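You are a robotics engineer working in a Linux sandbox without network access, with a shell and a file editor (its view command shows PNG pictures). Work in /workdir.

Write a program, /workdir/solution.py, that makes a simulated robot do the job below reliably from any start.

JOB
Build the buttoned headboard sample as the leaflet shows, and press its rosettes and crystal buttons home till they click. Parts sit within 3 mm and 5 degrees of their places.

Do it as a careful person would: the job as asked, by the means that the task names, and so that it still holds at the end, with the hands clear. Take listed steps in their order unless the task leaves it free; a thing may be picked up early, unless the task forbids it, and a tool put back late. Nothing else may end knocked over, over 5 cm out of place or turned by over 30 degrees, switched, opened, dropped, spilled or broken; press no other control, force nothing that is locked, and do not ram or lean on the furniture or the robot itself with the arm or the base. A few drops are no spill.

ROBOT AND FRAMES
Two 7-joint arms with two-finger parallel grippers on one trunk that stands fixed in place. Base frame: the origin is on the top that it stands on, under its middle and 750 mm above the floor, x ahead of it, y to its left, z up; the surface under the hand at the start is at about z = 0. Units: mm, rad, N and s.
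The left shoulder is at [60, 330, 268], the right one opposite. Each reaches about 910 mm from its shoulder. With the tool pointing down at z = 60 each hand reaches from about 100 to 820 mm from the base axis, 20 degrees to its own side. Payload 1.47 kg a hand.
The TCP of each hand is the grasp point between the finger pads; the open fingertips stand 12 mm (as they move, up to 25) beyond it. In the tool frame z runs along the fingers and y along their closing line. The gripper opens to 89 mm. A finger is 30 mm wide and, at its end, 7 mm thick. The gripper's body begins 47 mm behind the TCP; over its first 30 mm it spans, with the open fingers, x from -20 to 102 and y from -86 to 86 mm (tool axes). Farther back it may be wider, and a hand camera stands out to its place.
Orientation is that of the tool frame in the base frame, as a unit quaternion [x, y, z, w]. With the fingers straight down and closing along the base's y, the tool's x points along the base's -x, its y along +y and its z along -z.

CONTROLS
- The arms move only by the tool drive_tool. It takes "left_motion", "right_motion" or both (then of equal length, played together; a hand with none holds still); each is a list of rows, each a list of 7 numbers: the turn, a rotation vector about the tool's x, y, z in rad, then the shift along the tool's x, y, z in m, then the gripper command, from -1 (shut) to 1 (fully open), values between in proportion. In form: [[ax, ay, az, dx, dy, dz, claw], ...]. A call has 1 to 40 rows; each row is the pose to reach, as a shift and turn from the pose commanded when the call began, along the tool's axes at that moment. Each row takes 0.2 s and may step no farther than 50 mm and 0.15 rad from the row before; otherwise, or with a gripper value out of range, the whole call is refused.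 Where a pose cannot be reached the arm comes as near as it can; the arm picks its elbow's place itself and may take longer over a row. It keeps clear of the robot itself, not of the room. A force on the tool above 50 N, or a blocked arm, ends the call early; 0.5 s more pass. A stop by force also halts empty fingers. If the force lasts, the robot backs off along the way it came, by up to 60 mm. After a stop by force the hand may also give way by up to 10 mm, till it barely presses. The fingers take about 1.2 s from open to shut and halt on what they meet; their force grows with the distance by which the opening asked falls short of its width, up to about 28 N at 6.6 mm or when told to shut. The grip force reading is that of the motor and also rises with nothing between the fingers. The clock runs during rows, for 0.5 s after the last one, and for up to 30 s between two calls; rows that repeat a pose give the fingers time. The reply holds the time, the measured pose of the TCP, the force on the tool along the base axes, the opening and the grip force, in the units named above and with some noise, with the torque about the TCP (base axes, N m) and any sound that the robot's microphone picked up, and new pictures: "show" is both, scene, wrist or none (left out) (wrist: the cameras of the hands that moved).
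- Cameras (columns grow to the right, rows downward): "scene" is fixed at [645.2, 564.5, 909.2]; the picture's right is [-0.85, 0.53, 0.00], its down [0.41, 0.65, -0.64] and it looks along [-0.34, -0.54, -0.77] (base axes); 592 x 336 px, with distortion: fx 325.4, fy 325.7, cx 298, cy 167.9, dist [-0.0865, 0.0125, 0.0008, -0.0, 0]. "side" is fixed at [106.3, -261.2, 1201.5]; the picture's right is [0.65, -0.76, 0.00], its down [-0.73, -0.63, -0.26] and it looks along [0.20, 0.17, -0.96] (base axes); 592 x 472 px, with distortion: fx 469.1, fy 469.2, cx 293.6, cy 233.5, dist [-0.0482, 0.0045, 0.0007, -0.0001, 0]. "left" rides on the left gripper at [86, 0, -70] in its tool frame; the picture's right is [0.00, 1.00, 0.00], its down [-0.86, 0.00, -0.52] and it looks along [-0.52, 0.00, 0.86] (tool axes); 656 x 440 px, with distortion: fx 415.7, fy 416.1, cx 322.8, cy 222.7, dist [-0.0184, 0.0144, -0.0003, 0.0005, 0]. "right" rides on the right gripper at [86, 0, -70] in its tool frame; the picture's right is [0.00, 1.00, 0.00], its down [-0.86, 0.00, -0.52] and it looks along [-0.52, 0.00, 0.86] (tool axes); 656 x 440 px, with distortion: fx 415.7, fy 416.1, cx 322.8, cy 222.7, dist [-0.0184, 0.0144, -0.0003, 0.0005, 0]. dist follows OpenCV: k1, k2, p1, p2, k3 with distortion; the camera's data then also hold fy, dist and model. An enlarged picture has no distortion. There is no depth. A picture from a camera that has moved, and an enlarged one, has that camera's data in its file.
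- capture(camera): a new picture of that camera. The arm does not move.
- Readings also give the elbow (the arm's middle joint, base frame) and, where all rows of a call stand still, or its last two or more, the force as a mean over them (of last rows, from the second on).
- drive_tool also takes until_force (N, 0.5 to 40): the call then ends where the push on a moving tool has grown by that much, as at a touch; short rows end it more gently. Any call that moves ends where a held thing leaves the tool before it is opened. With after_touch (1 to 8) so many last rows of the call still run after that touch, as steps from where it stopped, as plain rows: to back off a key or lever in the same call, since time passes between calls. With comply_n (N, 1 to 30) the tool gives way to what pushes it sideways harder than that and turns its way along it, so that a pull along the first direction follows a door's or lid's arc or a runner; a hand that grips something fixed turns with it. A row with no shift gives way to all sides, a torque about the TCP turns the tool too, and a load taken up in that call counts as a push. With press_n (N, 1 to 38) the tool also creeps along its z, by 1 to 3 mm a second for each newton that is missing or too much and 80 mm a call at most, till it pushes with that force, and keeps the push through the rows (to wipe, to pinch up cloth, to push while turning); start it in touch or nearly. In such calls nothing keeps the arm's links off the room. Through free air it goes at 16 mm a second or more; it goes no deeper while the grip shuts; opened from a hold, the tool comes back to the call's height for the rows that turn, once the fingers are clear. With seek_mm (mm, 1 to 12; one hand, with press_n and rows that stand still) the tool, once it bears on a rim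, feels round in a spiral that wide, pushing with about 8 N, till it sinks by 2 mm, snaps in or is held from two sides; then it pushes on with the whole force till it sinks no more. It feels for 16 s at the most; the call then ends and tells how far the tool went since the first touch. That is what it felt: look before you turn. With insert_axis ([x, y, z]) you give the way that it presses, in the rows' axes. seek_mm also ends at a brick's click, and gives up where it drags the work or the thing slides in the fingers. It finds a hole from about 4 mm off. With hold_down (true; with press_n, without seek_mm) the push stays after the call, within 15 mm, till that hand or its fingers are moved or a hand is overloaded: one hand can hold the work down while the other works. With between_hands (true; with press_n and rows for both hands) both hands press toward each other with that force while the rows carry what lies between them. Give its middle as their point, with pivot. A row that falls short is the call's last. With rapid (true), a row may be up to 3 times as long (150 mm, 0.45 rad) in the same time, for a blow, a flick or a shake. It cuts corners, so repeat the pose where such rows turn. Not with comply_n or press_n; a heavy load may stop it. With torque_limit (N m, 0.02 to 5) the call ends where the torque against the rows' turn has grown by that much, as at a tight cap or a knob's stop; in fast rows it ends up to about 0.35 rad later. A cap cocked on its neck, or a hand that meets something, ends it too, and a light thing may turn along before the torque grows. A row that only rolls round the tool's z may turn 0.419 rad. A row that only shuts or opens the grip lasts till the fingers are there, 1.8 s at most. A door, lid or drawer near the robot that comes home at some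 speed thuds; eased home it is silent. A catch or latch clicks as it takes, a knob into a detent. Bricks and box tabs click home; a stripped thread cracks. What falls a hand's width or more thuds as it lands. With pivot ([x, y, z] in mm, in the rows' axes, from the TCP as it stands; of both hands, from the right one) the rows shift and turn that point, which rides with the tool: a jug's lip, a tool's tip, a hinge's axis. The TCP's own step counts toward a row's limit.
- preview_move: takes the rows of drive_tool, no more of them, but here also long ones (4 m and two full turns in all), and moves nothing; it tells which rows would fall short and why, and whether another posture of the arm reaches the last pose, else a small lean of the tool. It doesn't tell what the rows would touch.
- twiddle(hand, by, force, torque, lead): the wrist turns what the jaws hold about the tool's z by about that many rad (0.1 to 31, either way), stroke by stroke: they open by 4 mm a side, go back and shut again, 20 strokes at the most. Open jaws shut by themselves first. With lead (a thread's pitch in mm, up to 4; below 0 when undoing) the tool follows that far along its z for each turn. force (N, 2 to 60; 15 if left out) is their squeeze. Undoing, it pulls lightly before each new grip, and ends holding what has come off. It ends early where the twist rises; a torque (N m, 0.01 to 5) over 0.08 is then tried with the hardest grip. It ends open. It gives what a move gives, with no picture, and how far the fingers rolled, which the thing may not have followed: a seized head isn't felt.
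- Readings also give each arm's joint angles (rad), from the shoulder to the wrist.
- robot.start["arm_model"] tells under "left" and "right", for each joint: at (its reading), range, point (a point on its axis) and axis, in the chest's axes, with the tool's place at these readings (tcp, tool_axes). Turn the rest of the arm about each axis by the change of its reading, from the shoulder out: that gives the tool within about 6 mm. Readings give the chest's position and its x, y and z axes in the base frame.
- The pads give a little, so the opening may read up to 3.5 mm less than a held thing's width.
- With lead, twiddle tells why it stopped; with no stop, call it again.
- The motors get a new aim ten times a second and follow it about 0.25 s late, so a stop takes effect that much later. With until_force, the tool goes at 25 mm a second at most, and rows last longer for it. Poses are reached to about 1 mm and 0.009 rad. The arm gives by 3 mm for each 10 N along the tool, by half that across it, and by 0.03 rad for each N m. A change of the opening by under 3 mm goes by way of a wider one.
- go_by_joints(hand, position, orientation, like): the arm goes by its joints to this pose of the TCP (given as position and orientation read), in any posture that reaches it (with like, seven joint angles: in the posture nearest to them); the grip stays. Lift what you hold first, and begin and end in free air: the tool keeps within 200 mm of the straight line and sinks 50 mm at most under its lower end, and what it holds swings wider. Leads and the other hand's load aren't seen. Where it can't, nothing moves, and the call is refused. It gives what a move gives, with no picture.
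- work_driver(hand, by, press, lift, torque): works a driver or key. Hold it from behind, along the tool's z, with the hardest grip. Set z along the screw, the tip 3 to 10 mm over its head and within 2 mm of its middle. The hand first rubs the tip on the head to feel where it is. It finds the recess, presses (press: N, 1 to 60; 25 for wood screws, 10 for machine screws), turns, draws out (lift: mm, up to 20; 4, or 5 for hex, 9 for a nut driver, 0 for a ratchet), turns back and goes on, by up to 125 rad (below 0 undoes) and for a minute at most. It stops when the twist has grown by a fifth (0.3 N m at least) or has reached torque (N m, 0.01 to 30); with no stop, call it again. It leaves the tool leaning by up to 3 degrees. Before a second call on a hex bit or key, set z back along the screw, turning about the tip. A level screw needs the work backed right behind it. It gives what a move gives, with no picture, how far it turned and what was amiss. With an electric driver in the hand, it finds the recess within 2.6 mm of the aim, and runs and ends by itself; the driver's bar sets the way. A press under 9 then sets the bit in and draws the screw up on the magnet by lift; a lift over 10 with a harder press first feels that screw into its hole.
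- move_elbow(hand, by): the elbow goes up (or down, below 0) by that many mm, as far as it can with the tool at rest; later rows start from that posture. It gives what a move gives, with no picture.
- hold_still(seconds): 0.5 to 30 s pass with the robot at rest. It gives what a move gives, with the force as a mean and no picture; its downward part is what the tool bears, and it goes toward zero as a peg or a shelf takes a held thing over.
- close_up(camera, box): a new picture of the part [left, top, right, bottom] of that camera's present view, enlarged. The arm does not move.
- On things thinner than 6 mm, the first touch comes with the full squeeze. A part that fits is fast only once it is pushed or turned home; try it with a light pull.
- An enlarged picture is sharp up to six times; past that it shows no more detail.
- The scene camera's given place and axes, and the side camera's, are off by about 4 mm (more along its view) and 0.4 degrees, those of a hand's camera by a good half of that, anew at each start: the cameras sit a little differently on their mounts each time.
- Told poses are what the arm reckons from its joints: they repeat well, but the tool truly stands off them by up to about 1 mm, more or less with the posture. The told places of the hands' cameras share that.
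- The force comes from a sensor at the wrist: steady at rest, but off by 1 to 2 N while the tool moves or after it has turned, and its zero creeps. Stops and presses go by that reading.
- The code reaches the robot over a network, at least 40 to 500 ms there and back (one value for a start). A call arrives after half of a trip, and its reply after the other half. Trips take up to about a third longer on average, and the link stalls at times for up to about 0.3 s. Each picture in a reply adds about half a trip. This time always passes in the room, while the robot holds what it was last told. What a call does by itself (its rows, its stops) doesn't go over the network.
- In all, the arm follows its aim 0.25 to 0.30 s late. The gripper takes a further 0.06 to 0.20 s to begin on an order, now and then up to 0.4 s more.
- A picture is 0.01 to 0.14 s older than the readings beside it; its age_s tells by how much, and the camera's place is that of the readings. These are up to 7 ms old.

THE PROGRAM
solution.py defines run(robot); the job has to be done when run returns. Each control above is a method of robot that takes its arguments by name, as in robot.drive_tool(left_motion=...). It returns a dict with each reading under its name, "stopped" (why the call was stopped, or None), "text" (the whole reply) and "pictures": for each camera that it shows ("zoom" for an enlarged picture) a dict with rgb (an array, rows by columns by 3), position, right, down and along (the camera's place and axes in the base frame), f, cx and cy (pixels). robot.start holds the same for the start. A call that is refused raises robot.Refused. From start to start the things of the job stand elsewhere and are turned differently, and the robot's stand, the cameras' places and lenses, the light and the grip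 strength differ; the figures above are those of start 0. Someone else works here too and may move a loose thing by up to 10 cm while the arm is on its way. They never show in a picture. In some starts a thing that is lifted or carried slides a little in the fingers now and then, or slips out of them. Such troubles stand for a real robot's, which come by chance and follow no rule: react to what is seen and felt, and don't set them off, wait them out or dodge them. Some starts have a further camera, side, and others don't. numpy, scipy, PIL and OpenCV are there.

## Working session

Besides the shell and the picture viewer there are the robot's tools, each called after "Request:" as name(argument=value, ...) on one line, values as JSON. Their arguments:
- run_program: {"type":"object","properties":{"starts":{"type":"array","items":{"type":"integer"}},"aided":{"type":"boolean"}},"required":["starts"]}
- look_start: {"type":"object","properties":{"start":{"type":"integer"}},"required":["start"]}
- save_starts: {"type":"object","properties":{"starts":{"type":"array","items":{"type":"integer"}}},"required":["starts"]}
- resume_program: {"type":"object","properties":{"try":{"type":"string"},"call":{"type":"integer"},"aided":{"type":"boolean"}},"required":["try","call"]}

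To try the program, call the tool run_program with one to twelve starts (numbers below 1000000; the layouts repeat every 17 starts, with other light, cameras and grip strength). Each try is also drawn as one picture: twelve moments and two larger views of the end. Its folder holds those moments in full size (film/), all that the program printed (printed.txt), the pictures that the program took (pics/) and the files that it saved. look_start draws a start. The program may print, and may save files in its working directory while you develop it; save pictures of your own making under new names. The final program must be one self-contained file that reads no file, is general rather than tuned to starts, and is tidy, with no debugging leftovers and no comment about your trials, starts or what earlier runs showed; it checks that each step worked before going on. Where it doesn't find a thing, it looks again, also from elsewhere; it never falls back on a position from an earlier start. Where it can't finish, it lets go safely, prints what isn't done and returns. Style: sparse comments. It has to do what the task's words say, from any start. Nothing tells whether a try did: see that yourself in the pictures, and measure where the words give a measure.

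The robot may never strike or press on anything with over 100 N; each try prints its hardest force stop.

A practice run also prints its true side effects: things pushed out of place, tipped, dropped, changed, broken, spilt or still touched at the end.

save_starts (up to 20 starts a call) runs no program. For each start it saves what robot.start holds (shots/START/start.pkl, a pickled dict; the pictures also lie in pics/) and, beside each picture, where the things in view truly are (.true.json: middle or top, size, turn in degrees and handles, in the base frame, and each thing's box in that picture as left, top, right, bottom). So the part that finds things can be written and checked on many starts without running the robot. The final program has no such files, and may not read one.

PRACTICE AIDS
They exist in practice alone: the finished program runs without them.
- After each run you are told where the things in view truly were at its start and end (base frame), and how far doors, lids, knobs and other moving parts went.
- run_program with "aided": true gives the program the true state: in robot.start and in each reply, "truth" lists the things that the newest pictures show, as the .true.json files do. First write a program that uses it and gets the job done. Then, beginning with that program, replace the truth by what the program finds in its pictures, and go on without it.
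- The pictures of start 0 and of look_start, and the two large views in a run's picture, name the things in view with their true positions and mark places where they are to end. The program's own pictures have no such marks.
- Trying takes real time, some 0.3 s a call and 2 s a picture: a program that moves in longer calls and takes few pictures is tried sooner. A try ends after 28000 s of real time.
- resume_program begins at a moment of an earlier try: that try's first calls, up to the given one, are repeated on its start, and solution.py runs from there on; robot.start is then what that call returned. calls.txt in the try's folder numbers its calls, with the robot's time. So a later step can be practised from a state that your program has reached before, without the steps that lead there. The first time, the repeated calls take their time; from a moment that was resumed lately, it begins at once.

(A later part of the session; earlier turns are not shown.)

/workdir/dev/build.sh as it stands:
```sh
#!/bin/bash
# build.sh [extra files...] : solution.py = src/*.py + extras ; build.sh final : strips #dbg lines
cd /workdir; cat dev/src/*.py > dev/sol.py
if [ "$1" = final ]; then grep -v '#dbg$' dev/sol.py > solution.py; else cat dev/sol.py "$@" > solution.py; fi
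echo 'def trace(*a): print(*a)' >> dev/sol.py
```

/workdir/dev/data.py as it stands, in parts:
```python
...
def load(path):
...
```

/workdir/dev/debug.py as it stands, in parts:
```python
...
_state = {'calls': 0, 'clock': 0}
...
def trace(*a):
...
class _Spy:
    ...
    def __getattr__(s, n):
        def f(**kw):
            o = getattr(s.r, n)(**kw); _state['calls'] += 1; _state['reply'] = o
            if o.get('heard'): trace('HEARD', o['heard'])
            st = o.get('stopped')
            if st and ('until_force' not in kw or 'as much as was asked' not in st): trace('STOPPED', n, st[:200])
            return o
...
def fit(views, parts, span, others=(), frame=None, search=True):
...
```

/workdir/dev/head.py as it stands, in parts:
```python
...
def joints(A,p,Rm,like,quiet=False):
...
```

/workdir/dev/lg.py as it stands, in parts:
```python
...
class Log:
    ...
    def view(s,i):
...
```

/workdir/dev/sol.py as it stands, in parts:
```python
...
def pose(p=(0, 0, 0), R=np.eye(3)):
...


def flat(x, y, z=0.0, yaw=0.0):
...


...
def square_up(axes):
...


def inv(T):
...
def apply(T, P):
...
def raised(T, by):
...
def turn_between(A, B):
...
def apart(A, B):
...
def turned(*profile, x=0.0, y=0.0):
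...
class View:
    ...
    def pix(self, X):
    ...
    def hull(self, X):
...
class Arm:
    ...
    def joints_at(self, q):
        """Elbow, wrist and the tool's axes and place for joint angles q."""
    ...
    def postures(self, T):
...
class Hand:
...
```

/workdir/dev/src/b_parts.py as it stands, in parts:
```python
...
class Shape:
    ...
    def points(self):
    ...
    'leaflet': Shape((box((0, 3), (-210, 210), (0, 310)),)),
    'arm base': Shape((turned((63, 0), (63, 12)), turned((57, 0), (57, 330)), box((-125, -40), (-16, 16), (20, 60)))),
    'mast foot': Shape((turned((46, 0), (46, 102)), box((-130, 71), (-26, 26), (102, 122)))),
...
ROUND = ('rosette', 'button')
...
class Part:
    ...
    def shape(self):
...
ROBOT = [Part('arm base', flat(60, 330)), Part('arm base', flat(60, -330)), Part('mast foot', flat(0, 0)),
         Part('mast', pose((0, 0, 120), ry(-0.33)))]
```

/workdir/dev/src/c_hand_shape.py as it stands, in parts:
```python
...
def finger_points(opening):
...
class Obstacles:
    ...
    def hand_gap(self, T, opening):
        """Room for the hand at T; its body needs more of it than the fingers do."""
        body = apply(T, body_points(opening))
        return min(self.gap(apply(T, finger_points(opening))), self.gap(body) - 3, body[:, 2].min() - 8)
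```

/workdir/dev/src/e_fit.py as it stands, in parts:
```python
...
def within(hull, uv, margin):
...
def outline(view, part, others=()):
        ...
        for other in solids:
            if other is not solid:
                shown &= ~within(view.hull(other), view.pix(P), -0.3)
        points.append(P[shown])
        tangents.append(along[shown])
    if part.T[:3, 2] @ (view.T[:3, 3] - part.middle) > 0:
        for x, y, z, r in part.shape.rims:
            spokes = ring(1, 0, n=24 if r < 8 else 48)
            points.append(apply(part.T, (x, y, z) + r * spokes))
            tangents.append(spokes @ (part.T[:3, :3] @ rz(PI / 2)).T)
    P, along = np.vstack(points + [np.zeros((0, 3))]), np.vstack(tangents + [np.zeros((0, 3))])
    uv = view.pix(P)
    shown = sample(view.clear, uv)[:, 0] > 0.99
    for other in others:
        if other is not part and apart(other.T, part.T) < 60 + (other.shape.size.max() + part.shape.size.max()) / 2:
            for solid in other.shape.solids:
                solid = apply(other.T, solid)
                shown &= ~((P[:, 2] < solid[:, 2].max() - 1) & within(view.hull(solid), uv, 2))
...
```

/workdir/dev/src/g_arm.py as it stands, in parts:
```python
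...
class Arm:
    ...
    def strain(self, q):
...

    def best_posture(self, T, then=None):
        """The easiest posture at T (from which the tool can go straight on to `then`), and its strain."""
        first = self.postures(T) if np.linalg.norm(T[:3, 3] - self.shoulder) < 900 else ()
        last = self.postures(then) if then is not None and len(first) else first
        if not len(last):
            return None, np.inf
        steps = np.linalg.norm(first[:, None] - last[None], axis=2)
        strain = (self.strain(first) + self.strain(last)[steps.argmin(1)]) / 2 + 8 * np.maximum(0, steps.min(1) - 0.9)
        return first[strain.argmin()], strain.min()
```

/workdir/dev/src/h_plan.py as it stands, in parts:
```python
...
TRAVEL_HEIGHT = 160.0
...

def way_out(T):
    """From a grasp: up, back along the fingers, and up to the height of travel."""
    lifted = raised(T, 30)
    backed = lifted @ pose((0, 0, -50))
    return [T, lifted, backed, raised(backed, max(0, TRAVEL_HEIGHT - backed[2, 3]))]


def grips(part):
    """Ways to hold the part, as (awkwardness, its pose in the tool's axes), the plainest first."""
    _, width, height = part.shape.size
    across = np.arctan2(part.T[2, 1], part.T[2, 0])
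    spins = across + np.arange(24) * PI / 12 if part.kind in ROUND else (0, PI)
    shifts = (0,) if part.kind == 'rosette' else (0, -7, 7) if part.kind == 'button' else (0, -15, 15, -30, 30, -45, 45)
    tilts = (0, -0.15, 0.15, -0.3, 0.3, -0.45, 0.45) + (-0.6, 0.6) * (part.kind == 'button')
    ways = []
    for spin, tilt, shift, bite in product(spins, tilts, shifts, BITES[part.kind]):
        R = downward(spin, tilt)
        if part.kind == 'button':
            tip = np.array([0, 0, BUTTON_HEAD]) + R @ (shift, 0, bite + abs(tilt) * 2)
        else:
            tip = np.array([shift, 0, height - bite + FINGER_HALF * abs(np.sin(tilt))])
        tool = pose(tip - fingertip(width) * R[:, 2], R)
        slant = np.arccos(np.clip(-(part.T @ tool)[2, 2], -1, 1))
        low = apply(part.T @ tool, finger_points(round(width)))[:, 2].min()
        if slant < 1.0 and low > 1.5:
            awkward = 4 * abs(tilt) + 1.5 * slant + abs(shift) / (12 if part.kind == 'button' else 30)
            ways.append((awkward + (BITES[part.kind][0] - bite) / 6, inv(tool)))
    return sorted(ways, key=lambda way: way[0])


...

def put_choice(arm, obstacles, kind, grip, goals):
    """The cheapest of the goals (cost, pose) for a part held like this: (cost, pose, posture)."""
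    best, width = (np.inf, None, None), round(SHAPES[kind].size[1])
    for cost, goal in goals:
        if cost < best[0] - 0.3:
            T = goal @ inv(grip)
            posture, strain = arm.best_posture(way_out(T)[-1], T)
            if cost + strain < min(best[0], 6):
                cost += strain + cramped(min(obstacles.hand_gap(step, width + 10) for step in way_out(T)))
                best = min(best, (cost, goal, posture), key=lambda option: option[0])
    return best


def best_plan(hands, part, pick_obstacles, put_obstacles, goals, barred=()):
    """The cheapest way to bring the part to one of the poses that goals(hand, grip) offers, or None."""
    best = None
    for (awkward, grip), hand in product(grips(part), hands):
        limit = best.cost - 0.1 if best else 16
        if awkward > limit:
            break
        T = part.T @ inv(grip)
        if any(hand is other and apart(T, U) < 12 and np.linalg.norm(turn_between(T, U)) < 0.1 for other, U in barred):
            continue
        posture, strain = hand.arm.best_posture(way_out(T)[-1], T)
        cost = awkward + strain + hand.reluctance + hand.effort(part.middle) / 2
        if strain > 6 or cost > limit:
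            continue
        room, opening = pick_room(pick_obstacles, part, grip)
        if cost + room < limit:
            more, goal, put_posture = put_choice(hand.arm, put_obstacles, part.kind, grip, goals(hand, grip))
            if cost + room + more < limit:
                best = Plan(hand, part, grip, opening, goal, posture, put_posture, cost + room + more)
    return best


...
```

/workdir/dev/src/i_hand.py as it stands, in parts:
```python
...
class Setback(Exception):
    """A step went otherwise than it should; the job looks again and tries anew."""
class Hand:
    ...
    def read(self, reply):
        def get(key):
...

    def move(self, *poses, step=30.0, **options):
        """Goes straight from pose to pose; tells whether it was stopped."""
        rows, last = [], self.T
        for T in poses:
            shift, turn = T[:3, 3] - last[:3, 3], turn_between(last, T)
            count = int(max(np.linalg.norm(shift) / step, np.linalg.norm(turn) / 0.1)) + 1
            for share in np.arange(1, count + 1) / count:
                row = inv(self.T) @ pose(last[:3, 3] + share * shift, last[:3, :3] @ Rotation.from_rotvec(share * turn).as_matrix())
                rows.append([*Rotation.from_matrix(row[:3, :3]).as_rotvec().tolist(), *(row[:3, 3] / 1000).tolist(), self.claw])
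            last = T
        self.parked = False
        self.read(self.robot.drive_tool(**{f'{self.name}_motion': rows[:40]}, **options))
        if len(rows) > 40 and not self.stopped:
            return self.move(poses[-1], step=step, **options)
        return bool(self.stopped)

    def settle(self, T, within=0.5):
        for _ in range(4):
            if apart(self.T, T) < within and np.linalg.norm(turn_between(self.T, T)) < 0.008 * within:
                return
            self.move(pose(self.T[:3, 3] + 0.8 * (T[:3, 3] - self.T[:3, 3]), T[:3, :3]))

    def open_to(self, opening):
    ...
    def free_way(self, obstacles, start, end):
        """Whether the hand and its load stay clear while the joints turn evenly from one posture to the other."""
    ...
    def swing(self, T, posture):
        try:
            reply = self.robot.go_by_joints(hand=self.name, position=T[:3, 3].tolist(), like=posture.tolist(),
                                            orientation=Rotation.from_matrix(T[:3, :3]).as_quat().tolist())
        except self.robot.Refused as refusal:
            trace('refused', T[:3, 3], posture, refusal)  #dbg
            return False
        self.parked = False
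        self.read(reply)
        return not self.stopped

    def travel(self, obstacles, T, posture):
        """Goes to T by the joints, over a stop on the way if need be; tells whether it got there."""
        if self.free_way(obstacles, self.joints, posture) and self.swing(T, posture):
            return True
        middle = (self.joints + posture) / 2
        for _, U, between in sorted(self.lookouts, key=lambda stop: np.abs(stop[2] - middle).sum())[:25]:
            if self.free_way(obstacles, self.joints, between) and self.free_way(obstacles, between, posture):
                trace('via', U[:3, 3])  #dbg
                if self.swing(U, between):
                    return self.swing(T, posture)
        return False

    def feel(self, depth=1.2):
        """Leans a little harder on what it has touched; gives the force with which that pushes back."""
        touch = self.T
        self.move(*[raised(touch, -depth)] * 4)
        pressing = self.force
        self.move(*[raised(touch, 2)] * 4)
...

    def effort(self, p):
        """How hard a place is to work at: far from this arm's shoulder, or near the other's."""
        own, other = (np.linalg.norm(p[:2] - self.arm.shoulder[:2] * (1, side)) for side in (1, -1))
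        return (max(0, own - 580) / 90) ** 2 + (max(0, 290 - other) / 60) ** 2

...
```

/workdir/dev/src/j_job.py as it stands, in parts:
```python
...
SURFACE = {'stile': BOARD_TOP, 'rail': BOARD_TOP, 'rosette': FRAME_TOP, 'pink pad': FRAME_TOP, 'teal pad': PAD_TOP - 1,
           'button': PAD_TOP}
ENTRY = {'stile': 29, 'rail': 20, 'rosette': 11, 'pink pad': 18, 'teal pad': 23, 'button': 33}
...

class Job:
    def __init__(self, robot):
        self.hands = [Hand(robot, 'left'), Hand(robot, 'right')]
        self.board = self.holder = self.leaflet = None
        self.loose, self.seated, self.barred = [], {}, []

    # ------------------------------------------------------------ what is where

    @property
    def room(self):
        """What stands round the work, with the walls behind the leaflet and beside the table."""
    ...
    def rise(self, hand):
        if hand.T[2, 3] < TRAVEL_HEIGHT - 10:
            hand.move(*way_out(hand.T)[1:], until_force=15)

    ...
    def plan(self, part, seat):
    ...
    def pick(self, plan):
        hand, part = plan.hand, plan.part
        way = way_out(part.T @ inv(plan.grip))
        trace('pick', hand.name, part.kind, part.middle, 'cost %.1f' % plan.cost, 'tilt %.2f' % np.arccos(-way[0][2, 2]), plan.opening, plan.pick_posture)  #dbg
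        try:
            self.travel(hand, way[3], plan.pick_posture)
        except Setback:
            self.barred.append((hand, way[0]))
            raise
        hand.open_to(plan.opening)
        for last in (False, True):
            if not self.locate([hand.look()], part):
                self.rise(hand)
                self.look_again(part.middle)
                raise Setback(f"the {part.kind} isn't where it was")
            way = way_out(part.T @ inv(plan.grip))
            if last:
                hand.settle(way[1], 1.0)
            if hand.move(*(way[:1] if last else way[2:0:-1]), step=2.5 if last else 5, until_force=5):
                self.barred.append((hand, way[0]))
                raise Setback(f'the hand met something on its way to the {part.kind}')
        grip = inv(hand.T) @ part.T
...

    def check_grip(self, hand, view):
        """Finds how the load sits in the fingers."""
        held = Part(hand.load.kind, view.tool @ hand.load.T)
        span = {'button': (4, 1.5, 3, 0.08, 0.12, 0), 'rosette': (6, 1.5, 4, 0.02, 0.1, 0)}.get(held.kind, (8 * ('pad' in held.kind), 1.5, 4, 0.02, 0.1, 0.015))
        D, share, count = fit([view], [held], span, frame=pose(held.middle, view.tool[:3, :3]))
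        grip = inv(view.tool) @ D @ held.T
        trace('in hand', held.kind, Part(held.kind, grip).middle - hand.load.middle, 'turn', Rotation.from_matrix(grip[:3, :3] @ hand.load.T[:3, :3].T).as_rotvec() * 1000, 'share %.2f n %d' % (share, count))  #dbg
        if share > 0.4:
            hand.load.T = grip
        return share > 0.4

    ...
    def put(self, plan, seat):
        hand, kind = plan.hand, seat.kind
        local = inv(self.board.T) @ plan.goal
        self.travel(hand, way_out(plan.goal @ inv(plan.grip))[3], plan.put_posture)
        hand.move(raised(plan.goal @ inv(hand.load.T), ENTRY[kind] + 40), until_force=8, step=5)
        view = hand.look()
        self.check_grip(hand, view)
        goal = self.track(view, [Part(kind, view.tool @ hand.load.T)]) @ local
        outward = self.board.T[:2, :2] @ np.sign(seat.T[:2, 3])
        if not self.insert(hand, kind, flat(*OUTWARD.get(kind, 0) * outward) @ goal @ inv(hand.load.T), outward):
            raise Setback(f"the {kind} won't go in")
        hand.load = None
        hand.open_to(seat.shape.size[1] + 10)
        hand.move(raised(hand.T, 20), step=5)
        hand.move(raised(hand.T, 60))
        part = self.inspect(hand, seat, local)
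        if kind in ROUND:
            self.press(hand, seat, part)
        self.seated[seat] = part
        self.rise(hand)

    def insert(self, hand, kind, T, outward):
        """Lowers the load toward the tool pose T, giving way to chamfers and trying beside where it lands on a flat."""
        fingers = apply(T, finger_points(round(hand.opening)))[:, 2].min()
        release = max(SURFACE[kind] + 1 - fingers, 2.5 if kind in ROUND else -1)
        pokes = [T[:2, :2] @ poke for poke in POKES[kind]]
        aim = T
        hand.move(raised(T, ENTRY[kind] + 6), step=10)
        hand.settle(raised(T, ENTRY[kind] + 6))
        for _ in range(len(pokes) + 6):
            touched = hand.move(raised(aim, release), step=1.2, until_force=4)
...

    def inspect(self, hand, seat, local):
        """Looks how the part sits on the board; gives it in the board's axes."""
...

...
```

View /workdir/runs/012_start1/film.png

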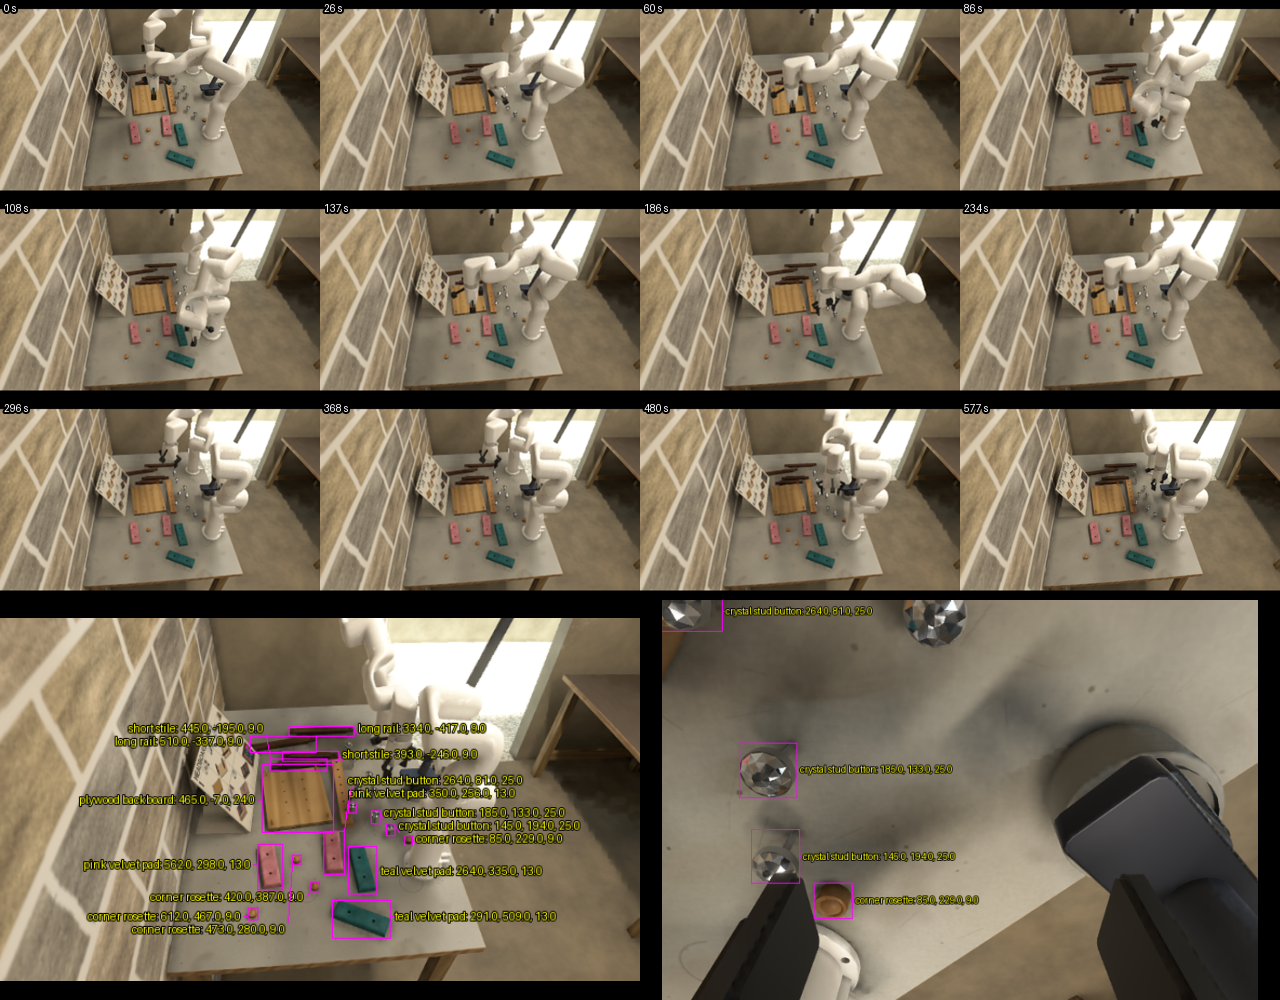

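```bash
cd /workdir; grep -n -B7 -m1 'cannot return' runs/012_start1/printed.txt | cut -c1-170; grep -c '^left' runs/012_start1/printed.txt; grep -n 'refused' runs/012_start1/printed.txt | sed 's/.*\] //' | sort | uniq -c
```

```text
28-left b -72 r 173 z 160 tilt 0.00 d low 123 mid 111 high 115 [ 0.4 -0.5  0.6  2.7 -2.8 -1.  -2.6] s 1.5 direct dq 0.0
29-left b 0 r 158 z 160 tilt 0.30 d low 74 mid 64 high 48 [-0.7 -0.7  0.   2.9 -2.7 -0.9 -1.5] s 0.9 direct dq 0.0
30-left b -49 r 152 z 160 tilt -0.30 d low 112 mid 95 high 147 [ 0.6 -1.  -0.   2.9  0.2  1.4 -2.6] s 0.8 direct dq 0.0
31-left b -4 r 170 z 160 tilt 0.30 d low 121 mid 109 high 133 [ 0.8 -0.3 -0.3  2.6  2.8 -1.   2.5] s 0.9 direct dq 0.1
32-[99] refused [ 15.5 205.8 160. ] [ 1.1 -0.6  0.3  2.8 -2.8 -1.   1. ] it found no way there; nothing moved
33-[100] refused [ 15.5 205.8 160. ] [ 1.1 -0.6  0.3  2.8 -2.8 -1.   1. ] it found no way there; nothing moved
34-left b -110 r 132 z 160 tilt -0.15 d low 82 mid 69 high 72 [ 1.1 -0.6  0.3  2.8 -2.8 -1.   1. ] s 1.1 rows50 short 19 None dq 0.6
35:cannot return
24
     78 it found no way there; nothing moved
```

```bash
cd /workdir
cat > dev/ed.py <<'E'
def sub(f,a,b):
    f='/workdir/dev/src/'+f; s=open(f).read(); assert s.count(a)==1,(f,a,s.count(a)); open(f,'w').write(s.replace(a,b))
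def between(f,a,b,new):
    f='/workdir/dev/src/'+f; s=open(f).read(); i=s.index(a); j=s.index(b,i) if b else len(s); open(f,'w').write(s[:i]+new+s[j:])
E
cd dev && python3 - <<'E'
from ed import *
sub('e_fit.py','''            points.append(apply(part.T, (x, y, z) + r * spokes))
''','''            for solid, own in zip(solids, part.shape.solids):
                if own[:, 2].min() >= z:
                    spokes = spokes[~within(view.hull(solid), view.pix(apply(part.T, (x, y, z) + r * spokes)), 2)]
            points.append(apply(part.T, (x, y, z) + r * spokes))
''')
sub('b_parts.py',"turned((63, 0), (63, 12)), turned((57, 0), (57, 330)),","turned((66, 0), (66, 330)),")
sub('c_hand_shape.py',"body[:, 2].min() - 8)\n","body[:, 2].min() - 8)\n\n\nCOLUMNS = Obstacles(ROBOT)\n")
between('h_plan.py','def way_out','def grips','''def clear_of_robot(T):
    """The pose, moved up and away from the nearest of the robot's columns till the hand has room to swing."""
    column = min(ROBOT[:3], key=lambda part: apart(part.T, T)).T
    for _ in range(8):
        if apart(column, T) > 300 or COLUMNS.hand_gap(T, 44) > 16:
            break
        T = pose((*10 * (T - column)[:2, 3] / apart(column, T), 6)) @ T
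    return T


def way_out(T):
    """From a grasp: up, back along the fingers, and on to the height of travel."""
    lifted = raised(T, 30)
    backed = lifted @ pose((0, 0, -50))
    return [T, lifted, backed, clear_of_robot(raised(backed, max(0, TRAVEL_HEIGHT - backed[2, 3])))]


''')
sub('h_plan.py',"np.linalg.norm(turn_between(T, U)) < 0.1 for","np.linalg.norm(turn_between(T, U)) < 0.35 for")
sub('h_plan.py',"apart(T, U) < 12 and","apart(T, U) < 20 and")
between('i_hand.py','    def move(','    def settle','''    def rows(self, poses, step):
        rows, last = [], self.T
        for T in poses:
            shift, turn = T[:3, 3] - last[:3, 3], turn_between(last, T)
            count = int(max(np.linalg.norm(shift) / step, np.linalg.norm(turn) / 0.1)) + 1
            for share in np.arange(1, count + 1) / count:
                row = inv(self.T) @ pose(last[:3, 3] + share * shift, last[:3, :3] @ Rotation.from_rotvec(share * turn).as_matrix())
                rows.append([*Rotation.from_matrix(row[:3, :3]).as_rotvec().tolist(), *(row[:3, 3] / 1000).tolist(), self.claw])
            last = T
        return rows

    def move(self, *poses, step=30.0, **options):
        """Goes straight from pose to pose; tells whether it was stopped."""
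        rows = self.rows(poses, step)
        self.parked = False
        self.read(self.robot.drive_tool(**{f'{self.name}_motion': rows[:40]}, **options))
        if len(rows) > 40 and not self.stopped:
            return self.move(poses[-1], step=step, **options)
        return bool(self.stopped)

    def reaches(self, *poses):
        reply = self.robot.preview_move(**{f'{self.name}_motion': self.rows(poses, 30)[:40]})
        trace('preview', {k: v for k, v in reply.items() if k != 'pictures'})  #dbg
        return True

''')
sub('j_job.py','''        hand.open_to(plan.opening)
''','''        hand.open_to(plan.opening)
        if not hand.reaches(*way[2::-1]):
            self.barred.append((hand, way[0]))
            raise Setback(f"the arm can't get down to the {part.kind}")
''')
sub('j_job.py',"if hand.T[2, 3] < TRAVEL_HEIGHT - 10:","if hand.T[2, 3] < TRAVEL_HEIGHT - 10 or COLUMNS.hand_gap(hand.T, 44) < 10:")
between('j_job.py','    def check_grip','        grip = inv(view.tool) @ D','''    def check_grip(self, hand, view):
        """Finds how far the load has slid down or swung between the fingers."""
        held = Part(hand.load.kind, view.tool @ hand.load.T)
        across = view.tool[:3, 1]
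        frame = pose(held.middle, square_up([np.cross(across, (0, 0, 1)), across, (0, 0, 1)]))
        span = {'button': (0, 1, 4, 0.08, 0.12, 0), 'rosette': (0, 1, 5, 0, 0.1, 0)}.get(held.kind, (0, 1.5, 5, 0.02, 0.1, 0.015))
        D, share, count = fit([view], [held], span, frame=frame)
''')
sub('j_job.py',"'tilt %.2f' % np.arccos(-way[0][2, 2])","'tilt %.2f' % np.arccos(min(1, -way[0][2, 2]))")
E
cat > x_seek.py <<'E'

_errs = {'stile': [(3, 0), (-5, .5)], 'rail': [(0.5, 3), (0, -4)], 'rosette': [(2.5, 0), (0, -3), (-3, 3), (0, 0)], 'button': [(0, 0), (0, 0), (1, 0), (0, 1), (1.5, 0), (0, -1.5), (2.5, 0), (0, 3)]}
def _insert(self, hand, kind, T, outward):
    e = _errs[kind].pop(0) if _errs.get(kind) else (0, 0)
    fingers = apply(T, finger_points(round(hand.opening)))[:, 2].min()
    release = max(SURFACE[kind] + 1 - fingers, 2.5 if kind in ROUND else -1)
    aim = flat(*e) @ T
    hand.move(raised(aim, ENTRY[kind] + 6), step=10)
    hand.settle(raised(aim, ENTRY[kind] + 6))
    for _ in range(3):
        touched = hand.move(raised(aim, release), step=1.2, until_force=4)
        height = hand.T[2, 3] - T[2, 3]
        trace('insert', kind, e, 'off', (hand.T[:2, 3] - T[:2, 3]), 'height %.1f release %.1f' % (height, release), touched, hand.sounds)
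        if not touched or height < release + 2.5:
            return True
        hand.move(*[hand.T] * 10, press_n=8, seek_mm=6 if kind in ('stile', 'rail') else 4, insert_axis=(-hand.T[2, :3]).tolist())
        height = hand.T[2, 3] - T[2, 3]
        trace('seek', 'off', (hand.T[:2, 3] - T[:2, 3]), 'height %.1f' % height, turn_between(T, hand.T) * 1000, hand.force, _state['reply']['text'][:330])
        if height < release + 2.5:
            return True
        aim = flat(*(hand.T[:2, 3] - T[:2, 3])) @ T
    return True
Job.insert = _insert
E
cd ..; bash dev/build.sh dev/debug.py dev/x_seek.py
```

```text
(no output)
```

Request:
run_program(starts=[0], aided=true)

```text
start 0: the program ran to its end; ended at 502 s after 294 calls; force stops 0; side effects: hb rosette3 is still touched; picture: runs/013_start0/film.png
truly, at the start (base frame, mm): plywood backboard middle [479.0, -83.0, 24.0], turned -89.0 degrees; short stile middle [442.0, -285.0, 9.0], turned -3.0 degrees; long rail middle [436.0, -424.0, 9.0], turned -1.0 degrees; short stile middle [427.0, -358.0, 9.0], turned 9.0 degrees; long rail middle [434.0, -528.0, 9.0], turned -171.0 degrees; pink velvet pad middle [347.0, 173.0, 13.0], turned -5.0 degrees; teal velvet pad middle [258.0, 198.0, 13.0], turned -2.0 degrees; teal velvet pad middle [444.0, 176.0, 13.0], turned -4.0 degrees; pink velvet pad middle [552.0, 171.0, 13.0], turned 2.0 degrees; corner rosette middle [367.0, 300.0, 9.0], turned -26.0 degrees; corner rosette middle [633.0, 211.0, 9.0], turned -122.0 degrees; corner rosette middle [450.0, 320.0, 9.0], turned 154.0 degrees; corner rosette middle [222.0, 374.0, 9.0], turned -35.0 degrees; crystal stud button middle [265.0, 74.0, 25.0], turned 54.0 degrees; crystal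 stud button middle [161.0, -13.0, 25.0], turned 102.0 degrees; crystal stud button middle [184.0, -280.0, 25.0], turned -139.0 degrees
truly, at the end (base frame, mm): plywood backboard middle [479.0, -83.0, 24.0], turned -89.0 degrees; short stile middle [478.0, 46.0, 27.0], turned 1.0 degrees; long rail middle [380.0, -84.0, 27.0], turned 91.0 degrees; short stile middle [480.0, -212.0, 27.0], turned 1.0 degrees; long rail middle [578.0, -81.0, 27.0], turned -90.0 degrees; pink velvet pad middle [347.0, 173.0, 13.0], turned -5.0 degrees; teal velvet pad middle [258.0, 198.0, 13.0], turned -2.0 degrees; teal velvet pad middle [444.0, 176.0, 13.0], turned -4.0 degrees; pink velvet pad middle [552.0, 171.0, 13.0], turned 2.0 degrees; corner rosette middle [367.0, 300.0, 9.0], turned -26.0 degrees; corner rosette middle [576.0, 47.0, 45.0], turned -85.0 degrees; corner rosette middle [378.0, 45.0, 45.0], turned 126.0 degrees; corner rosette middle [222.0, 367.0, 138.0], turned -34.0 degrees; crystal stud button middle [265.0, 74.0, 25.0], turned 54.0 degrees; crystal stud button middle [161.0, -13.0, 25.0], turned 102.0 degrees; crystal stud button middle [184.0, -280.0, 25.0], turned -139.0 degrees
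o way there; nothing moved
[242] via [349.8 252.4 300. ]
[242] refused [349.8 252.4 300. ] [ 0.3 -0.6 -0.   2.4 -0.   1.4 -1. ] it found no way there; nothing moved
[242] via [272.1 542.1 300. ]
[242] refused [272.1 542.1 300. ] [-0.8 -0.6 -0.   2.4 -0.   1.4 -1. ] it found no way there; nothing moved
[242] via [349.8 407.6 300. ]
[242] refused [349.8 407.6 300. ] [-0.3 -0.6 -0.   2.4 -0.   1.4 -1.6] it found no way there; nothing moved
[242] via [427.1 428.4 300. ]
[242] refused [427.1 428.4 300. ] [-0.3 -0.3  0.   2.2  0.   1.3 -0.5] it found no way there; nothing moved
[242] via [360. 330. 300.]
[242] refused [360. 330. 300.] [-0.  -0.6 -0.   2.4 -0.   1.4 -0.5] it found no way there; nothing moved
[242] via [319.8 480.  300. ]
[242] refused [319.8 480.  300. ] [-0.5 -0.6 -0.   2.4 -0.   1.4 -0.5] it found no way there; nothing moved
[242] via [427.1 231.6 300. ]
[242] refused [427.1 231.6 300. ] [ 0.3 -0.3 -0.   2.2 -0.   1.3 -1. ] it found no way there; nothing moved
[242] via [328.7 598.7 300. ]
[242] refused [328.7 598.7 300. ] [-0.8 -0.3 -0.   2.2 -0.   1.3 -1. ] it found no way there; nothing moved
[242] via [427.1 428.4 300. ]
[242] refused [427.1 428.4 300. ] [-0.3 -0.3 -0.   2.2 -0.   1.3 -1.6] it found no way there; nothing moved
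[242] via [504.3 449.1 300. ]
[242] refused [504.3 449.1 300. ] [-0.3 -0.1 -0.   1.9 -0.   1.3 -1. ] it found no way there; nothing moved
[242] via [319.8 180.  300. ]
[242] refused [319.8 180.  300. ] [ 0.5 -0.6 -0.   2.4 -0.   1.4 -1. ] it found no way there; nothing moved
[242] via [360. 330. 300.]
[242] refused [360. 330. 300.] [ 0.  -0.6 -0.   2.4 -0.   1.4 -1.6] it found no way there; nothing moved
[242] via [319.8 480.  300. ]
[242] refused [319.8 480.  300. ] [-0.5 -0.6 -0.   2.4 -0.   1.4 -1.6] it found no way there; nothing moved
[242] via [210.  589.8 300. ]
[242] refused [210.  589.8 300. ] [-1.  -0.6 -0.   2.4 -0.   1.4 -1. ] it found no way there; nothing moved
[242] via [440. 330. 300.]
[242] refused [440. 330. 300.] [ 0.  -0.3 -0.   2.2 -0.   1.3 -0.5] it found no way there; nothing moved
[242] via [389.1 520.  300. ]
[242] refused [389.1 520.  300. ] [-0.5 -0.3 -0.   2.2 -0.   1.3 -0.5] it found no way there; nothing moved
[242] via [349.8 252.4 300. ]
[242] refused [349.8 252.4 300. ] [ 0.3 -0.6 -0.   2.4 -0.   1.4 -0.5] it found no way there; nothing moved
[242] via [349.8 407.6 300. ]
[242] refused [349.8 407.6 300. ] [-0.3 -0.6  0.   2.4  0.   1.4 -0. ] it found no way there; nothing moved
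cpu 40
```

```bash
cd /workdir; f=runs/013_start0/printed.txt; grep -m1 preview $f | cut -c1-600; grep -E 'insert|seek|HEARD|press|STOPPED|in hand|inspect' $f | cut -c1-420; grep -n -m1 -B12 -A4 refused $f | cut -c1-250
```

```text
[73] preview {'stopped': None, 'text': 'every row is in reach', 'every row is in reach': '', 'truth': [{'name': 'plywood backboard', 'centre': [479.0, -83.0, 24.0], 'size': [290.0, 230.0, 47.0], 'yaw': -89.0, 'tilt': 0, 'foot_top_z': [0.0, 47.0]}, {'name': 'short stile', 'centre': [442.0, -285.0, 9.0], 'size': [230.0, 32.0, 18.0], 'yaw': -3.0, 'tilt': 0, 'foot_top_z': [0.0, 18.0]}, {'name': 'long rail', 'centre': [436.0, -424.0, 9.0], 'size': [290.0, 32.0, 18.0], 'yaw': -1.0, 'tilt': 0, 'foot_top_z': [0.0, 18.0]}, {'name': 'short stile', 'centre': [427.0, -358.0, 9.0], 'size': [230.0, 32.0, 18
[83] in hand stile [-0.   0.2  0.6] turn [ 0.2 -1.4  1.6] share 0.90 n 64
[89] insert stile (3, 0) off [2.4 0.2] height 27.6 release -1.0 True []
[90] STOPPED drive_tool stopped in row 10 (right hand): it sank and bears again, or is held from two sides; the commanded pose is now the measured one
[90] seek off [1.4 0.1] height -0.9 [ 3.9 -6.3 -5.1] [0.6 0.6 0.8] clock: 201.2
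[94] inspect stile [-0.8 -0.3 -1.1] [-2.5  1.5  1.9] share 0.83 n 149 []
[109] in hand stile [-0.   0.2  0.6] turn [ 0.2 -1.8  2.3] share 0.91 n 64
[115] insert stile (-5, 0.5) off [-4.9  0.1] height 28.1 release -1.0 True []
[116] STOPPED drive_tool stopped in row 10 (right hand): it sank and bears again, or is held from two sides; the commanded pose is now the measured one
[116] seek off [ 0.9 -0.9] height -1.3 [ 0.7 32.4 -3. ] [-0.6 -0.4  1.1] clock: 250.8
[120] inspect stile [-0.8  0.1 -1.1] [-6.2 -5.3  2.3] share 0.75 n 148 []
[134] in hand rail [-0.   0.3  0.1] turn [ 0.3 -6.8 -0. ] share 0.87 n 68
[140] insert rail (0.5, 3) off [0.5 3.3] height 19.2 release -1.0 True []
[141] STOPPED drive_tool stopped in row 10 (right hand): it sank and bears again, or is held from two sides; the commanded pose is now the measured one
[141] seek off [ 1. -1.] height -1.3 [-5.8 -3.8 -1.4] [0.1 0.3 0.7] clock: 298.8
[145] inspect rail [ 0.1 -0.4 -1.2] [ 0.6  2.2 -4. ] share 0.87 n 161 []
[159] in hand rail [0.  0.2 1.2] turn [0.2 8.8 2.4] share 0.86 n 69
[165] insert rail (0, -4) off [ 0.6 -3.8] height 18.8 release -1.0 True []
[166] STOPPED drive_tool stopped in row 10 (right hand): it sank and bears again, or is held from two sides; the commanded pose is now the measured one
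[166] seek off [-0.  -0.5] height -2.3 [  1.7 -32.    2. ] [-0.5 -0.9  1.6] clock: 348.4
[170] inspect rail [ 0.1  0.5 -0.9] [ 1.2 -3.4 -5.2] share 0.86 n 166 []
[185] in hand rosette [-0.   0.1 -0.4] turn [-0.  -5.2 -0. ] share 0.77 n 218
[191] insert rosette (2.5, 0) off [ 2.7 -0.2] height 11.0 release 2.5 True []
[192] HEARD snap
[192] STOPPED drive_tool stopped in row 10 (left hand): it sank and bears again, or is held from two sides; the commanded pose is now the measured one
[192] seek off [-0.2  0.5] height -1.0 [ 3.2 -6.   2.4] [-0.1 -0.1  0.4] clock: 398.6
[196] inspect rosette [-0.   0.3  1.2] [-2.1 13.5  0. ] share 0.87 n 249 ['snap']
[199] press height 0.1 [-2.6  1.3  5.4] ['snap']
[216] in hand rosette [ 0.   0.1 -0.2] turn [ 0.  -4.9 -0. ] share 0.76 n 219
[222] insert rosette (0, -3) off [ 0.5 -3.2] height 11.0 release 2.5 True []
[223] HEARD snap
[223] STOPPED drive_tool stopped in row 10 (left hand): it sank and bears again, or is held from two sides; the commanded pose is now the measured one
[223] seek off [-0.2 -0. ] height -0.5 [-14.1   4.5   5.6] [0.5 0.6 0.5] clock: 456.5
[227] inspect rosette [0.4 0.  0.6] [ 3.   8.3 -0. ] share 0.85 n 248 ['snap']
[230] press height 0.0 [-2.3  1.8  7. ] ['snap']
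149-left_opening: 27.5
150-left_finger_force: 28.0
151-left_joint angles: [0.63, 0.14, 0.105, 2.409, -0.051, 0.583, 1.822]
152-left_elbow: [131.1, 
153-[227] track [0.1 0.1 0.3] [-0.7 -0.8  1.2] share 0.89 n 422
154-[227] inspect rosette [0.4 0.  0.6] [ 3.   8.3 -0. ] share 0.85 n 248 ['snap']
155-[230] press height 0.0 [-2.3  1.8  7. ] ['snap']
156-[232] pick left rosette [221.8 374.    9. ] cost 1.8 tilt 0.15 44 [ 0.5 -0.5 -0.3  2.7  2.8 -1.  -1.1]
157-[235] preview {'stopped': None, 'text': 'every row is in reach', 'every row is in reach': '', 'truth': [{'name': 'plywood backboard', 'centre': [479.0, -83.0, 24.0], 'size': [290.0, 230.0, 47.0], 'yaw': -89.0, 'tilt': 0, 'foot_top_z': [0.0, 47.0]
158-[236] locate rosette [222.5 373.8   9. ] moved [ 0.8 -0.2  0. ] share 0.77 alike 1.00 n 225
159-[238] locate rosette [222.8 373.7   9. ] moved [ 0.2 -0.1  0. ] share 0.82 alike 1.00 n 275
160-[239] at grasp [ 0.1  0.3 -0.5]
161:[242] refused [ 375.2 -203.4  160. ] [ 1.   0.5  0.   1.7 -0.   0.9 -0. ] it found no way there; nothing moved
162-[242] via [385.3   4.7 300. ]
163-[242] refused [385.3   4.7 300. ] [ 0.8 -0.1 -0.   1.9 -0.   1.3 -0.5] it found no way there; nothing moved
164-[242] via [328.7  61.3 300. ]
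165-[242] refused [328.7  61.3 300. ] [ 0.8 -0.3 -0.   2.2 -0.   1.3 -0.5] it found no way there; nothing moved
```

```bash
cd /workdir
cat > dev/x_flip.py <<'E'

def run(robot):
    robot = _Spy(robot); h = Hand(robot, 'left'); h.claw = -1.0
    print(h.T[:3, 3], h.joints, h.opening)
    def go(T, q, label):
        try:
            h.read(robot.go_by_joints(hand='left', position=T[:3, 3].tolist(), orientation=Rotation.from_matrix(T[:3, :3]).as_quat().tolist(), **({'like': q.tolist()} if q is not None else {})))
            print('OK ', label, T[:3, 3], q, '->', h.joints); return True
        except robot.Refused as e:
            P = h.arm.joints_at(np.linspace(h.joints, q, 30)) if q is not None else None
            if P:
                d = P[3] - h.T[:3, 3]; u = T[:3, 3] - h.T[:3, 3]; u = u / (np.linalg.norm(u) + 1e-6)
                print('no ', label, T[:3, 3], q, 'off line %.0f sink %.0f tilt %.2f' % (np.linalg.norm(d - np.outer(d @ u, u), axis=1).max(), min(h.T[2, 3], T[2, 3]) - P[3][:, 2].min(), np.arccos(-P[2][:, 2, 2]).max()))
            else: print('no ', label, T[:3, 3])
    near = lambda T: (lambda Q: Q[np.abs(Q - h.joints).sum(1).argmin()])(h.arm.postures(T))
    T = raised(h.T, 60); go(T, near(T), 'up')
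    T = pose((330, 330, 280), h.T[:3, :3]); go(T, near(T), 'out')
    n = 0
    for _, U, q in sorted(h.lookouts, key=lambda s: np.linalg.norm(s[1][:3, 3] - h.T[:3, 3]) + 60 * abs(s[2][6] - h.joints[6]))[:14]:
        if go(U, q, 'flip'): return
    for _, U, q in sorted(h.lookouts, key=lambda s: np.linalg.norm(s[1][:3, 3] - h.T[:3, 3]))[:3]:
        go(U, None, 'any')
E
bash dev/build.sh dev/debug.py dev/x_flip.py
```

```text
(no output)
```

Request:
resume_program(try="013_start0", call=242, aided=true)

```text
start 0: the program ran to its end; ended at 509 s after 19 calls; force stops 0; side effects: hb rosette3 is still touched; picture: runs/014_start0/film.png
truly, at the start (base frame, mm): plywood backboard middle [479.0, -83.0, 24.0], turned -89.0 degrees; short stile middle [442.0, -285.0, 9.0], turned -3.0 degrees; long rail middle [436.0, -424.0, 9.0], turned -1.0 degrees; short stile middle [427.0, -358.0, 9.0], turned 9.0 degrees; long rail middle [434.0, -528.0, 9.0], turned -171.0 degrees; pink velvet pad middle [347.0, 173.0, 13.0], turned -5.0 degrees; teal velvet pad middle [258.0, 198.0, 13.0], turned -2.0 degrees; teal velvet pad middle [444.0, 176.0, 13.0], turned -4.0 degrees; pink velvet pad middle [552.0, 171.0, 13.0], turned 2.0 degrees; corner rosette middle [367.0, 300.0, 9.0], turned -26.0 degrees; corner rosette middle [633.0, 211.0, 9.0], turned -122.0 degrees; corner rosette middle [450.0, 320.0, 9.0], turned 154.0 degrees; corner rosette middle [222.0, 374.0, 9.0], turned -35.0 degrees; crystal stud button middle [265.0, 74.0, 25.0], turned 54.0 degrees; crystal stud button middle [161.0, -13.0, 25.0], turned 102.0 degrees; crystal stud button middle [184.0, -280.0, 25.0], turned -139.0 degrees
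truly, at the end (base frame, mm): plywood backboard middle [479.0, -83.0, 24.0], turned -89.0 degrees; short stile middle [478.0, 46.0, 27.0], turned 1.0 degrees; long rail middle [380.0, -84.0, 27.0], turned 91.0 degrees; short stile middle [480.0, -212.0, 27.0], turned 1.0 degrees; long rail middle [578.0, -81.0, 27.0], turned -90.0 degrees; pink velvet pad middle [347.0, 173.0, 13.0], turned -5.0 degrees; teal velvet pad middle [258.0, 198.0, 13.0], turned -2.0 degrees; teal velvet pad middle [444.0, 176.0, 13.0], turned -4.0 degrees; pink velvet pad middle [552.0, 171.0, 13.0], turned 2.0 degrees; corner rosette middle [367.0, 300.0, 9.0], turned -26.0 degrees; corner rosette middle [576.0, 47.0, 45.0], turned -85.0 degrees; corner rosette middle [378.0, 45.0, 45.0], turned 126.0 degrees; corner rosette middle [359.0, 329.0, 277.0], turned 145.0 degrees; crystal stud button middle [265.0, 74.0, 25.0], turned 54.0 degrees; crystal stud button middle [161.0, -13.0, 25.0], turned 102.0 degrees; crystal stud button middle [184.0, -280.0, 25.0], turned -139.0 degrees
[222.  362.9 160.4] [ 0.6 -0.5 -0.4  2.7  2.8 -1.  -1.1] 28.1
OK  up [222.  362.9 220.4] [ 0.6 -0.6 -0.3  2.6  2.8 -1.2 -1.1] -> [ 0.6 -0.6 -0.3  2.6  2.8 -1.2 -1.1]
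OK  out [330. 330. 280.] [ 0.6 -0.2 -0.4  2.1  2.9 -1.3 -1.3] -> [ 0.7 -0.2 -0.4  2.1  2.9 -1.3 -1.2]
no  flip [360. 330. 300.] [ 0.  -0.6 -0.   2.4 -0.   1.4 -1. ] off line 102 sink 2 tilt 1.30
no  flip [360. 330. 300.] [ 0.  -0.6 -0.   2.4 -0.   1.4 -1.6] off line 102 sink 2 tilt 1.30
no  flip [360. 330. 300.] [-0.  -0.6 -0.   2.4 -0.   1.4 -0.5] off line 102 sink 2 tilt 1.30
no  flip [360. 330. 300.] [ 0.  -0.6 -0.   2.4 -0.   1.4 -2.1] off line 102 sink 2 tilt 1.30
no  flip [349.8 252.4 300. ] [ 0.3 -0.6 -0.   2.4 -0.   1.4 -1. ] off line 291 sink 2 tilt 1.30
no  flip [349.8 407.6 300. ] [-0.3 -0.6 -0.   2.4 -0.   1.4 -1. ] off line 287 sink 2 tilt 1.30
no  flip [349.8 252.4 300. ] [ 0.3 -0.6 -0.   2.4 -0.   1.4 -1.6] off line 291 sink 2 tilt 1.30
no  flip [349.8 407.6 300. ] [-0.3 -0.6 -0.   2.4 -0.   1.4 -1.6] off line 287 sink 2 tilt 1.30
no  flip [360. 330. 300.] [ 0.  -0.6 -0.   2.4 -0.   1.4 -0. ] off line 102 sink 2 tilt 1.30
no  flip [360. 330. 300.] [ 0.  -0.6  0.   2.4  0.   1.4 -2.6] off line 102 sink 2 tilt 1.30
no  flip [440. 330. 300.] [ 0.  -0.3 -0.   2.2 -0.   1.3 -1. ] off line 134 sink 2 tilt 1.26
no  flip [349.8 252.4 300. ] [ 0.3 -0.6 -0.   2.4 -0.   1.4 -0.5] off line 291 sink 2 tilt 1.30
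no  flip [349.8 407.6 300. ] [-0.3 -0.6  0.   2.4  0.   1.4 -0.5] off line 287 sink 2 tilt 1.30
no  flip [440. 330. 300.] [ 0.  -0.3 -0.   2.2 -0.   1.3 -1.6] off line 134 sink 2 tilt 1.26
OK  any [360. 330. 300.] None -> [ 1.3 -0.2 -1.1  1.9  2.9 -1.3  0.8]
OK  any [360. 330. 300.] None -> [ 1.1 -0.2 -1.   1.9  3.  -1.3  1.2]
OK  any [360. 330. 300.] None -> [ 1.  -0.2 -0.9  1.9  3.  -1.3  1.7]
```

```bash
cd /workdir
cd dev && python3 - <<'E'
from ed import *
sub('g_arm.py','''    def best_posture(self, T, then=None):
        """The easiest posture at T (from which the tool can go straight on to `then`), and its strain."""
        first = self.postures(T) if np.linalg.norm(T[:3, 3] - self.shoulder) < 900 else ()
''','''    def best_posture(self, T, then=None, like=None):
        """The easiest posture at T and its strain; from it the tool can go straight to `then`, and the wrist lies as in `like`."""
        first = self.postures(T) if np.linalg.norm(T[:3, 3] - self.shoulder) < 900 else np.zeros((0, 7))
        if like is not None:
            first = first[(np.abs(first[:, 4] - like[4]) < 1.4) & (first[:, 5] * like[5] > 0)]
''')
sub('h_plan.py','def put_choice(arm, obstacles, kind, grip, goals):','def put_choice(arm, like, obstacles, kind, grip, goals):')
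sub('h_plan.py','arm.best_posture(way_out(T)[-1], T)\n            if cost + strain','arm.best_posture(way_out(T)[-1], T, like)\n            if cost + strain')
sub('h_plan.py','put_choice(hand.arm, put_obstacles','put_choice(hand.arm, posture, put_obstacles')
between('i_hand.py','    def reaches','    def settle','''    def reaches(self, *poses):
        reply = self.robot.preview_move(**{f'{self.name}_motion': self.rows(poses, 30)[:40]})
        'every row is in reach' in reply['text'] or trace('preview', reply['text'][:300])  #dbg
        return 'every row is in reach' in reply['text']

''')
between('i_hand.py','    def travel','    def effort','''    def travel(self, obstacles, T, posture):
        """Goes to T by the joints, over a stop on the way if need be; tells whether it got there."""
        if self.free_way(obstacles, self.joints, posture) and self.swing(T, posture):
            return True
        middle = (self.joints + posture) / 2
        _, _, axes, place = (value[0] for value in self.arm.joints_at(middle[None]))
        halfway = [pose((*place[:2] + (ahead, 0), height), axes) for ahead, height in product((0, 90), (240, 320))]
        stops = [(U, self.arm.best_posture(U, like=posture)[0]) for U in halfway] + [stop[1:] for stop in self.lookouts]
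        stops = sorted((stop for stop in stops if stop[1] is not None), key=lambda stop: np.abs(stop[1] - middle).sum())
        for U, between in stops[:25]:
            if self.free_way(obstacles, self.joints, between) and self.free_way(obstacles, between, posture):
                trace('via', U[:3, 3])  #dbg
                if self.swing(U, between):
                    return self.swing(T, posture)
        return False

''')
sub('i_hand.py',"            trace('refused', T[:3, 3], posture, refusal)  #dbg","            self.refusals = getattr(self, 'refusals', 0) + 1; self.refusals < 30 and trace('refused', self.T[:3, 3], self.joints, T[:3, 3], posture)  #dbg")
between('j_job.py','    def insert(','    def inspect','''    def insert(self, hand, kind, T):
        """Lowers the load toward the tool pose T, feeling round for the way in where it lands on a rim."""
        fingers = apply(T, finger_points(round(hand.opening)))[:, 2].min()
        release = max(SURFACE[kind] + 1 - fingers, 2.5 if kind in ROUND else -1)
        hand.move(raised(T, ENTRY[kind] + 6), step=10, until_force=8)
        hand.settle(raised(T, ENTRY[kind] + 6))
        touched = hand.move(raised(T, release), step=1.2, until_force=4)
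        trace('insert', kind, 'off', (hand.T[:2, 3] - T[:2, 3]), 'height %.1f release %.1f' % (hand.T[2, 3] - T[2, 3], release), touched)  #dbg
        for spiral in SPIRALS[kind]:
            if not touched or hand.T[2, 3] - T[2, 3] < release + 2.5:
                return True
            hand.move(*[hand.T] * 10, press_n=8, seek_mm=spiral, insert_axis=(-hand.T[2, :3]).tolist())
            trace('seek', 'off', (hand.T[:2, 3] - T[:2, 3]), 'height %.1f' % (hand.T[2, 3] - T[2, 3]), turn_between(T, hand.T) * 1000, str(hand.stopped)[20:110])  #dbg
        return hand.T[2, 3] - T[2, 3] < release + 2.5

''')
between('j_job.py','ALONG =','\n\nclass Job',"SPIRALS = {'stile': (6, 11), 'rail': (6, 11), 'rosette': (4, 7), 'pink pad': (3, 5), 'teal pad': (3, 5), 'button': (3, 4)}\n")
sub('j_job.py',"@ goal @ inv(hand.load.T), outward):","@ goal @ inv(hand.load.T)):")
E
sed -i "s/if st and ('until_force' not in kw or/if st and 'seek_mm' not in kw and ('until_force' not in kw or/" debug.py
cat > brief.sh <<'E'
#!/bin/bash
# brief.sh RUNPREFIX : the unusual lines of each try
for d in $(ls -dv /workdir/runs/$1_start*); do echo "== $(basename $d) seated $(grep -c ' inspect ' $d/printed.txt)"
grep -E -v '^\[[0-9]+\] +(found .*True|survey|calibrated|board|locate|at grasp|in hand|track|inspect|pick|via|HEARD snap|SETBACK|insert .*False|press .*snap)|^cpu' $d/printed.txt | cut -c1-${2:-190} | head -${3:-14}; done
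E
chmod +x brief.sh; cd ..; bash dev/build.sh dev/debug.py
```

```text
(no output)
```

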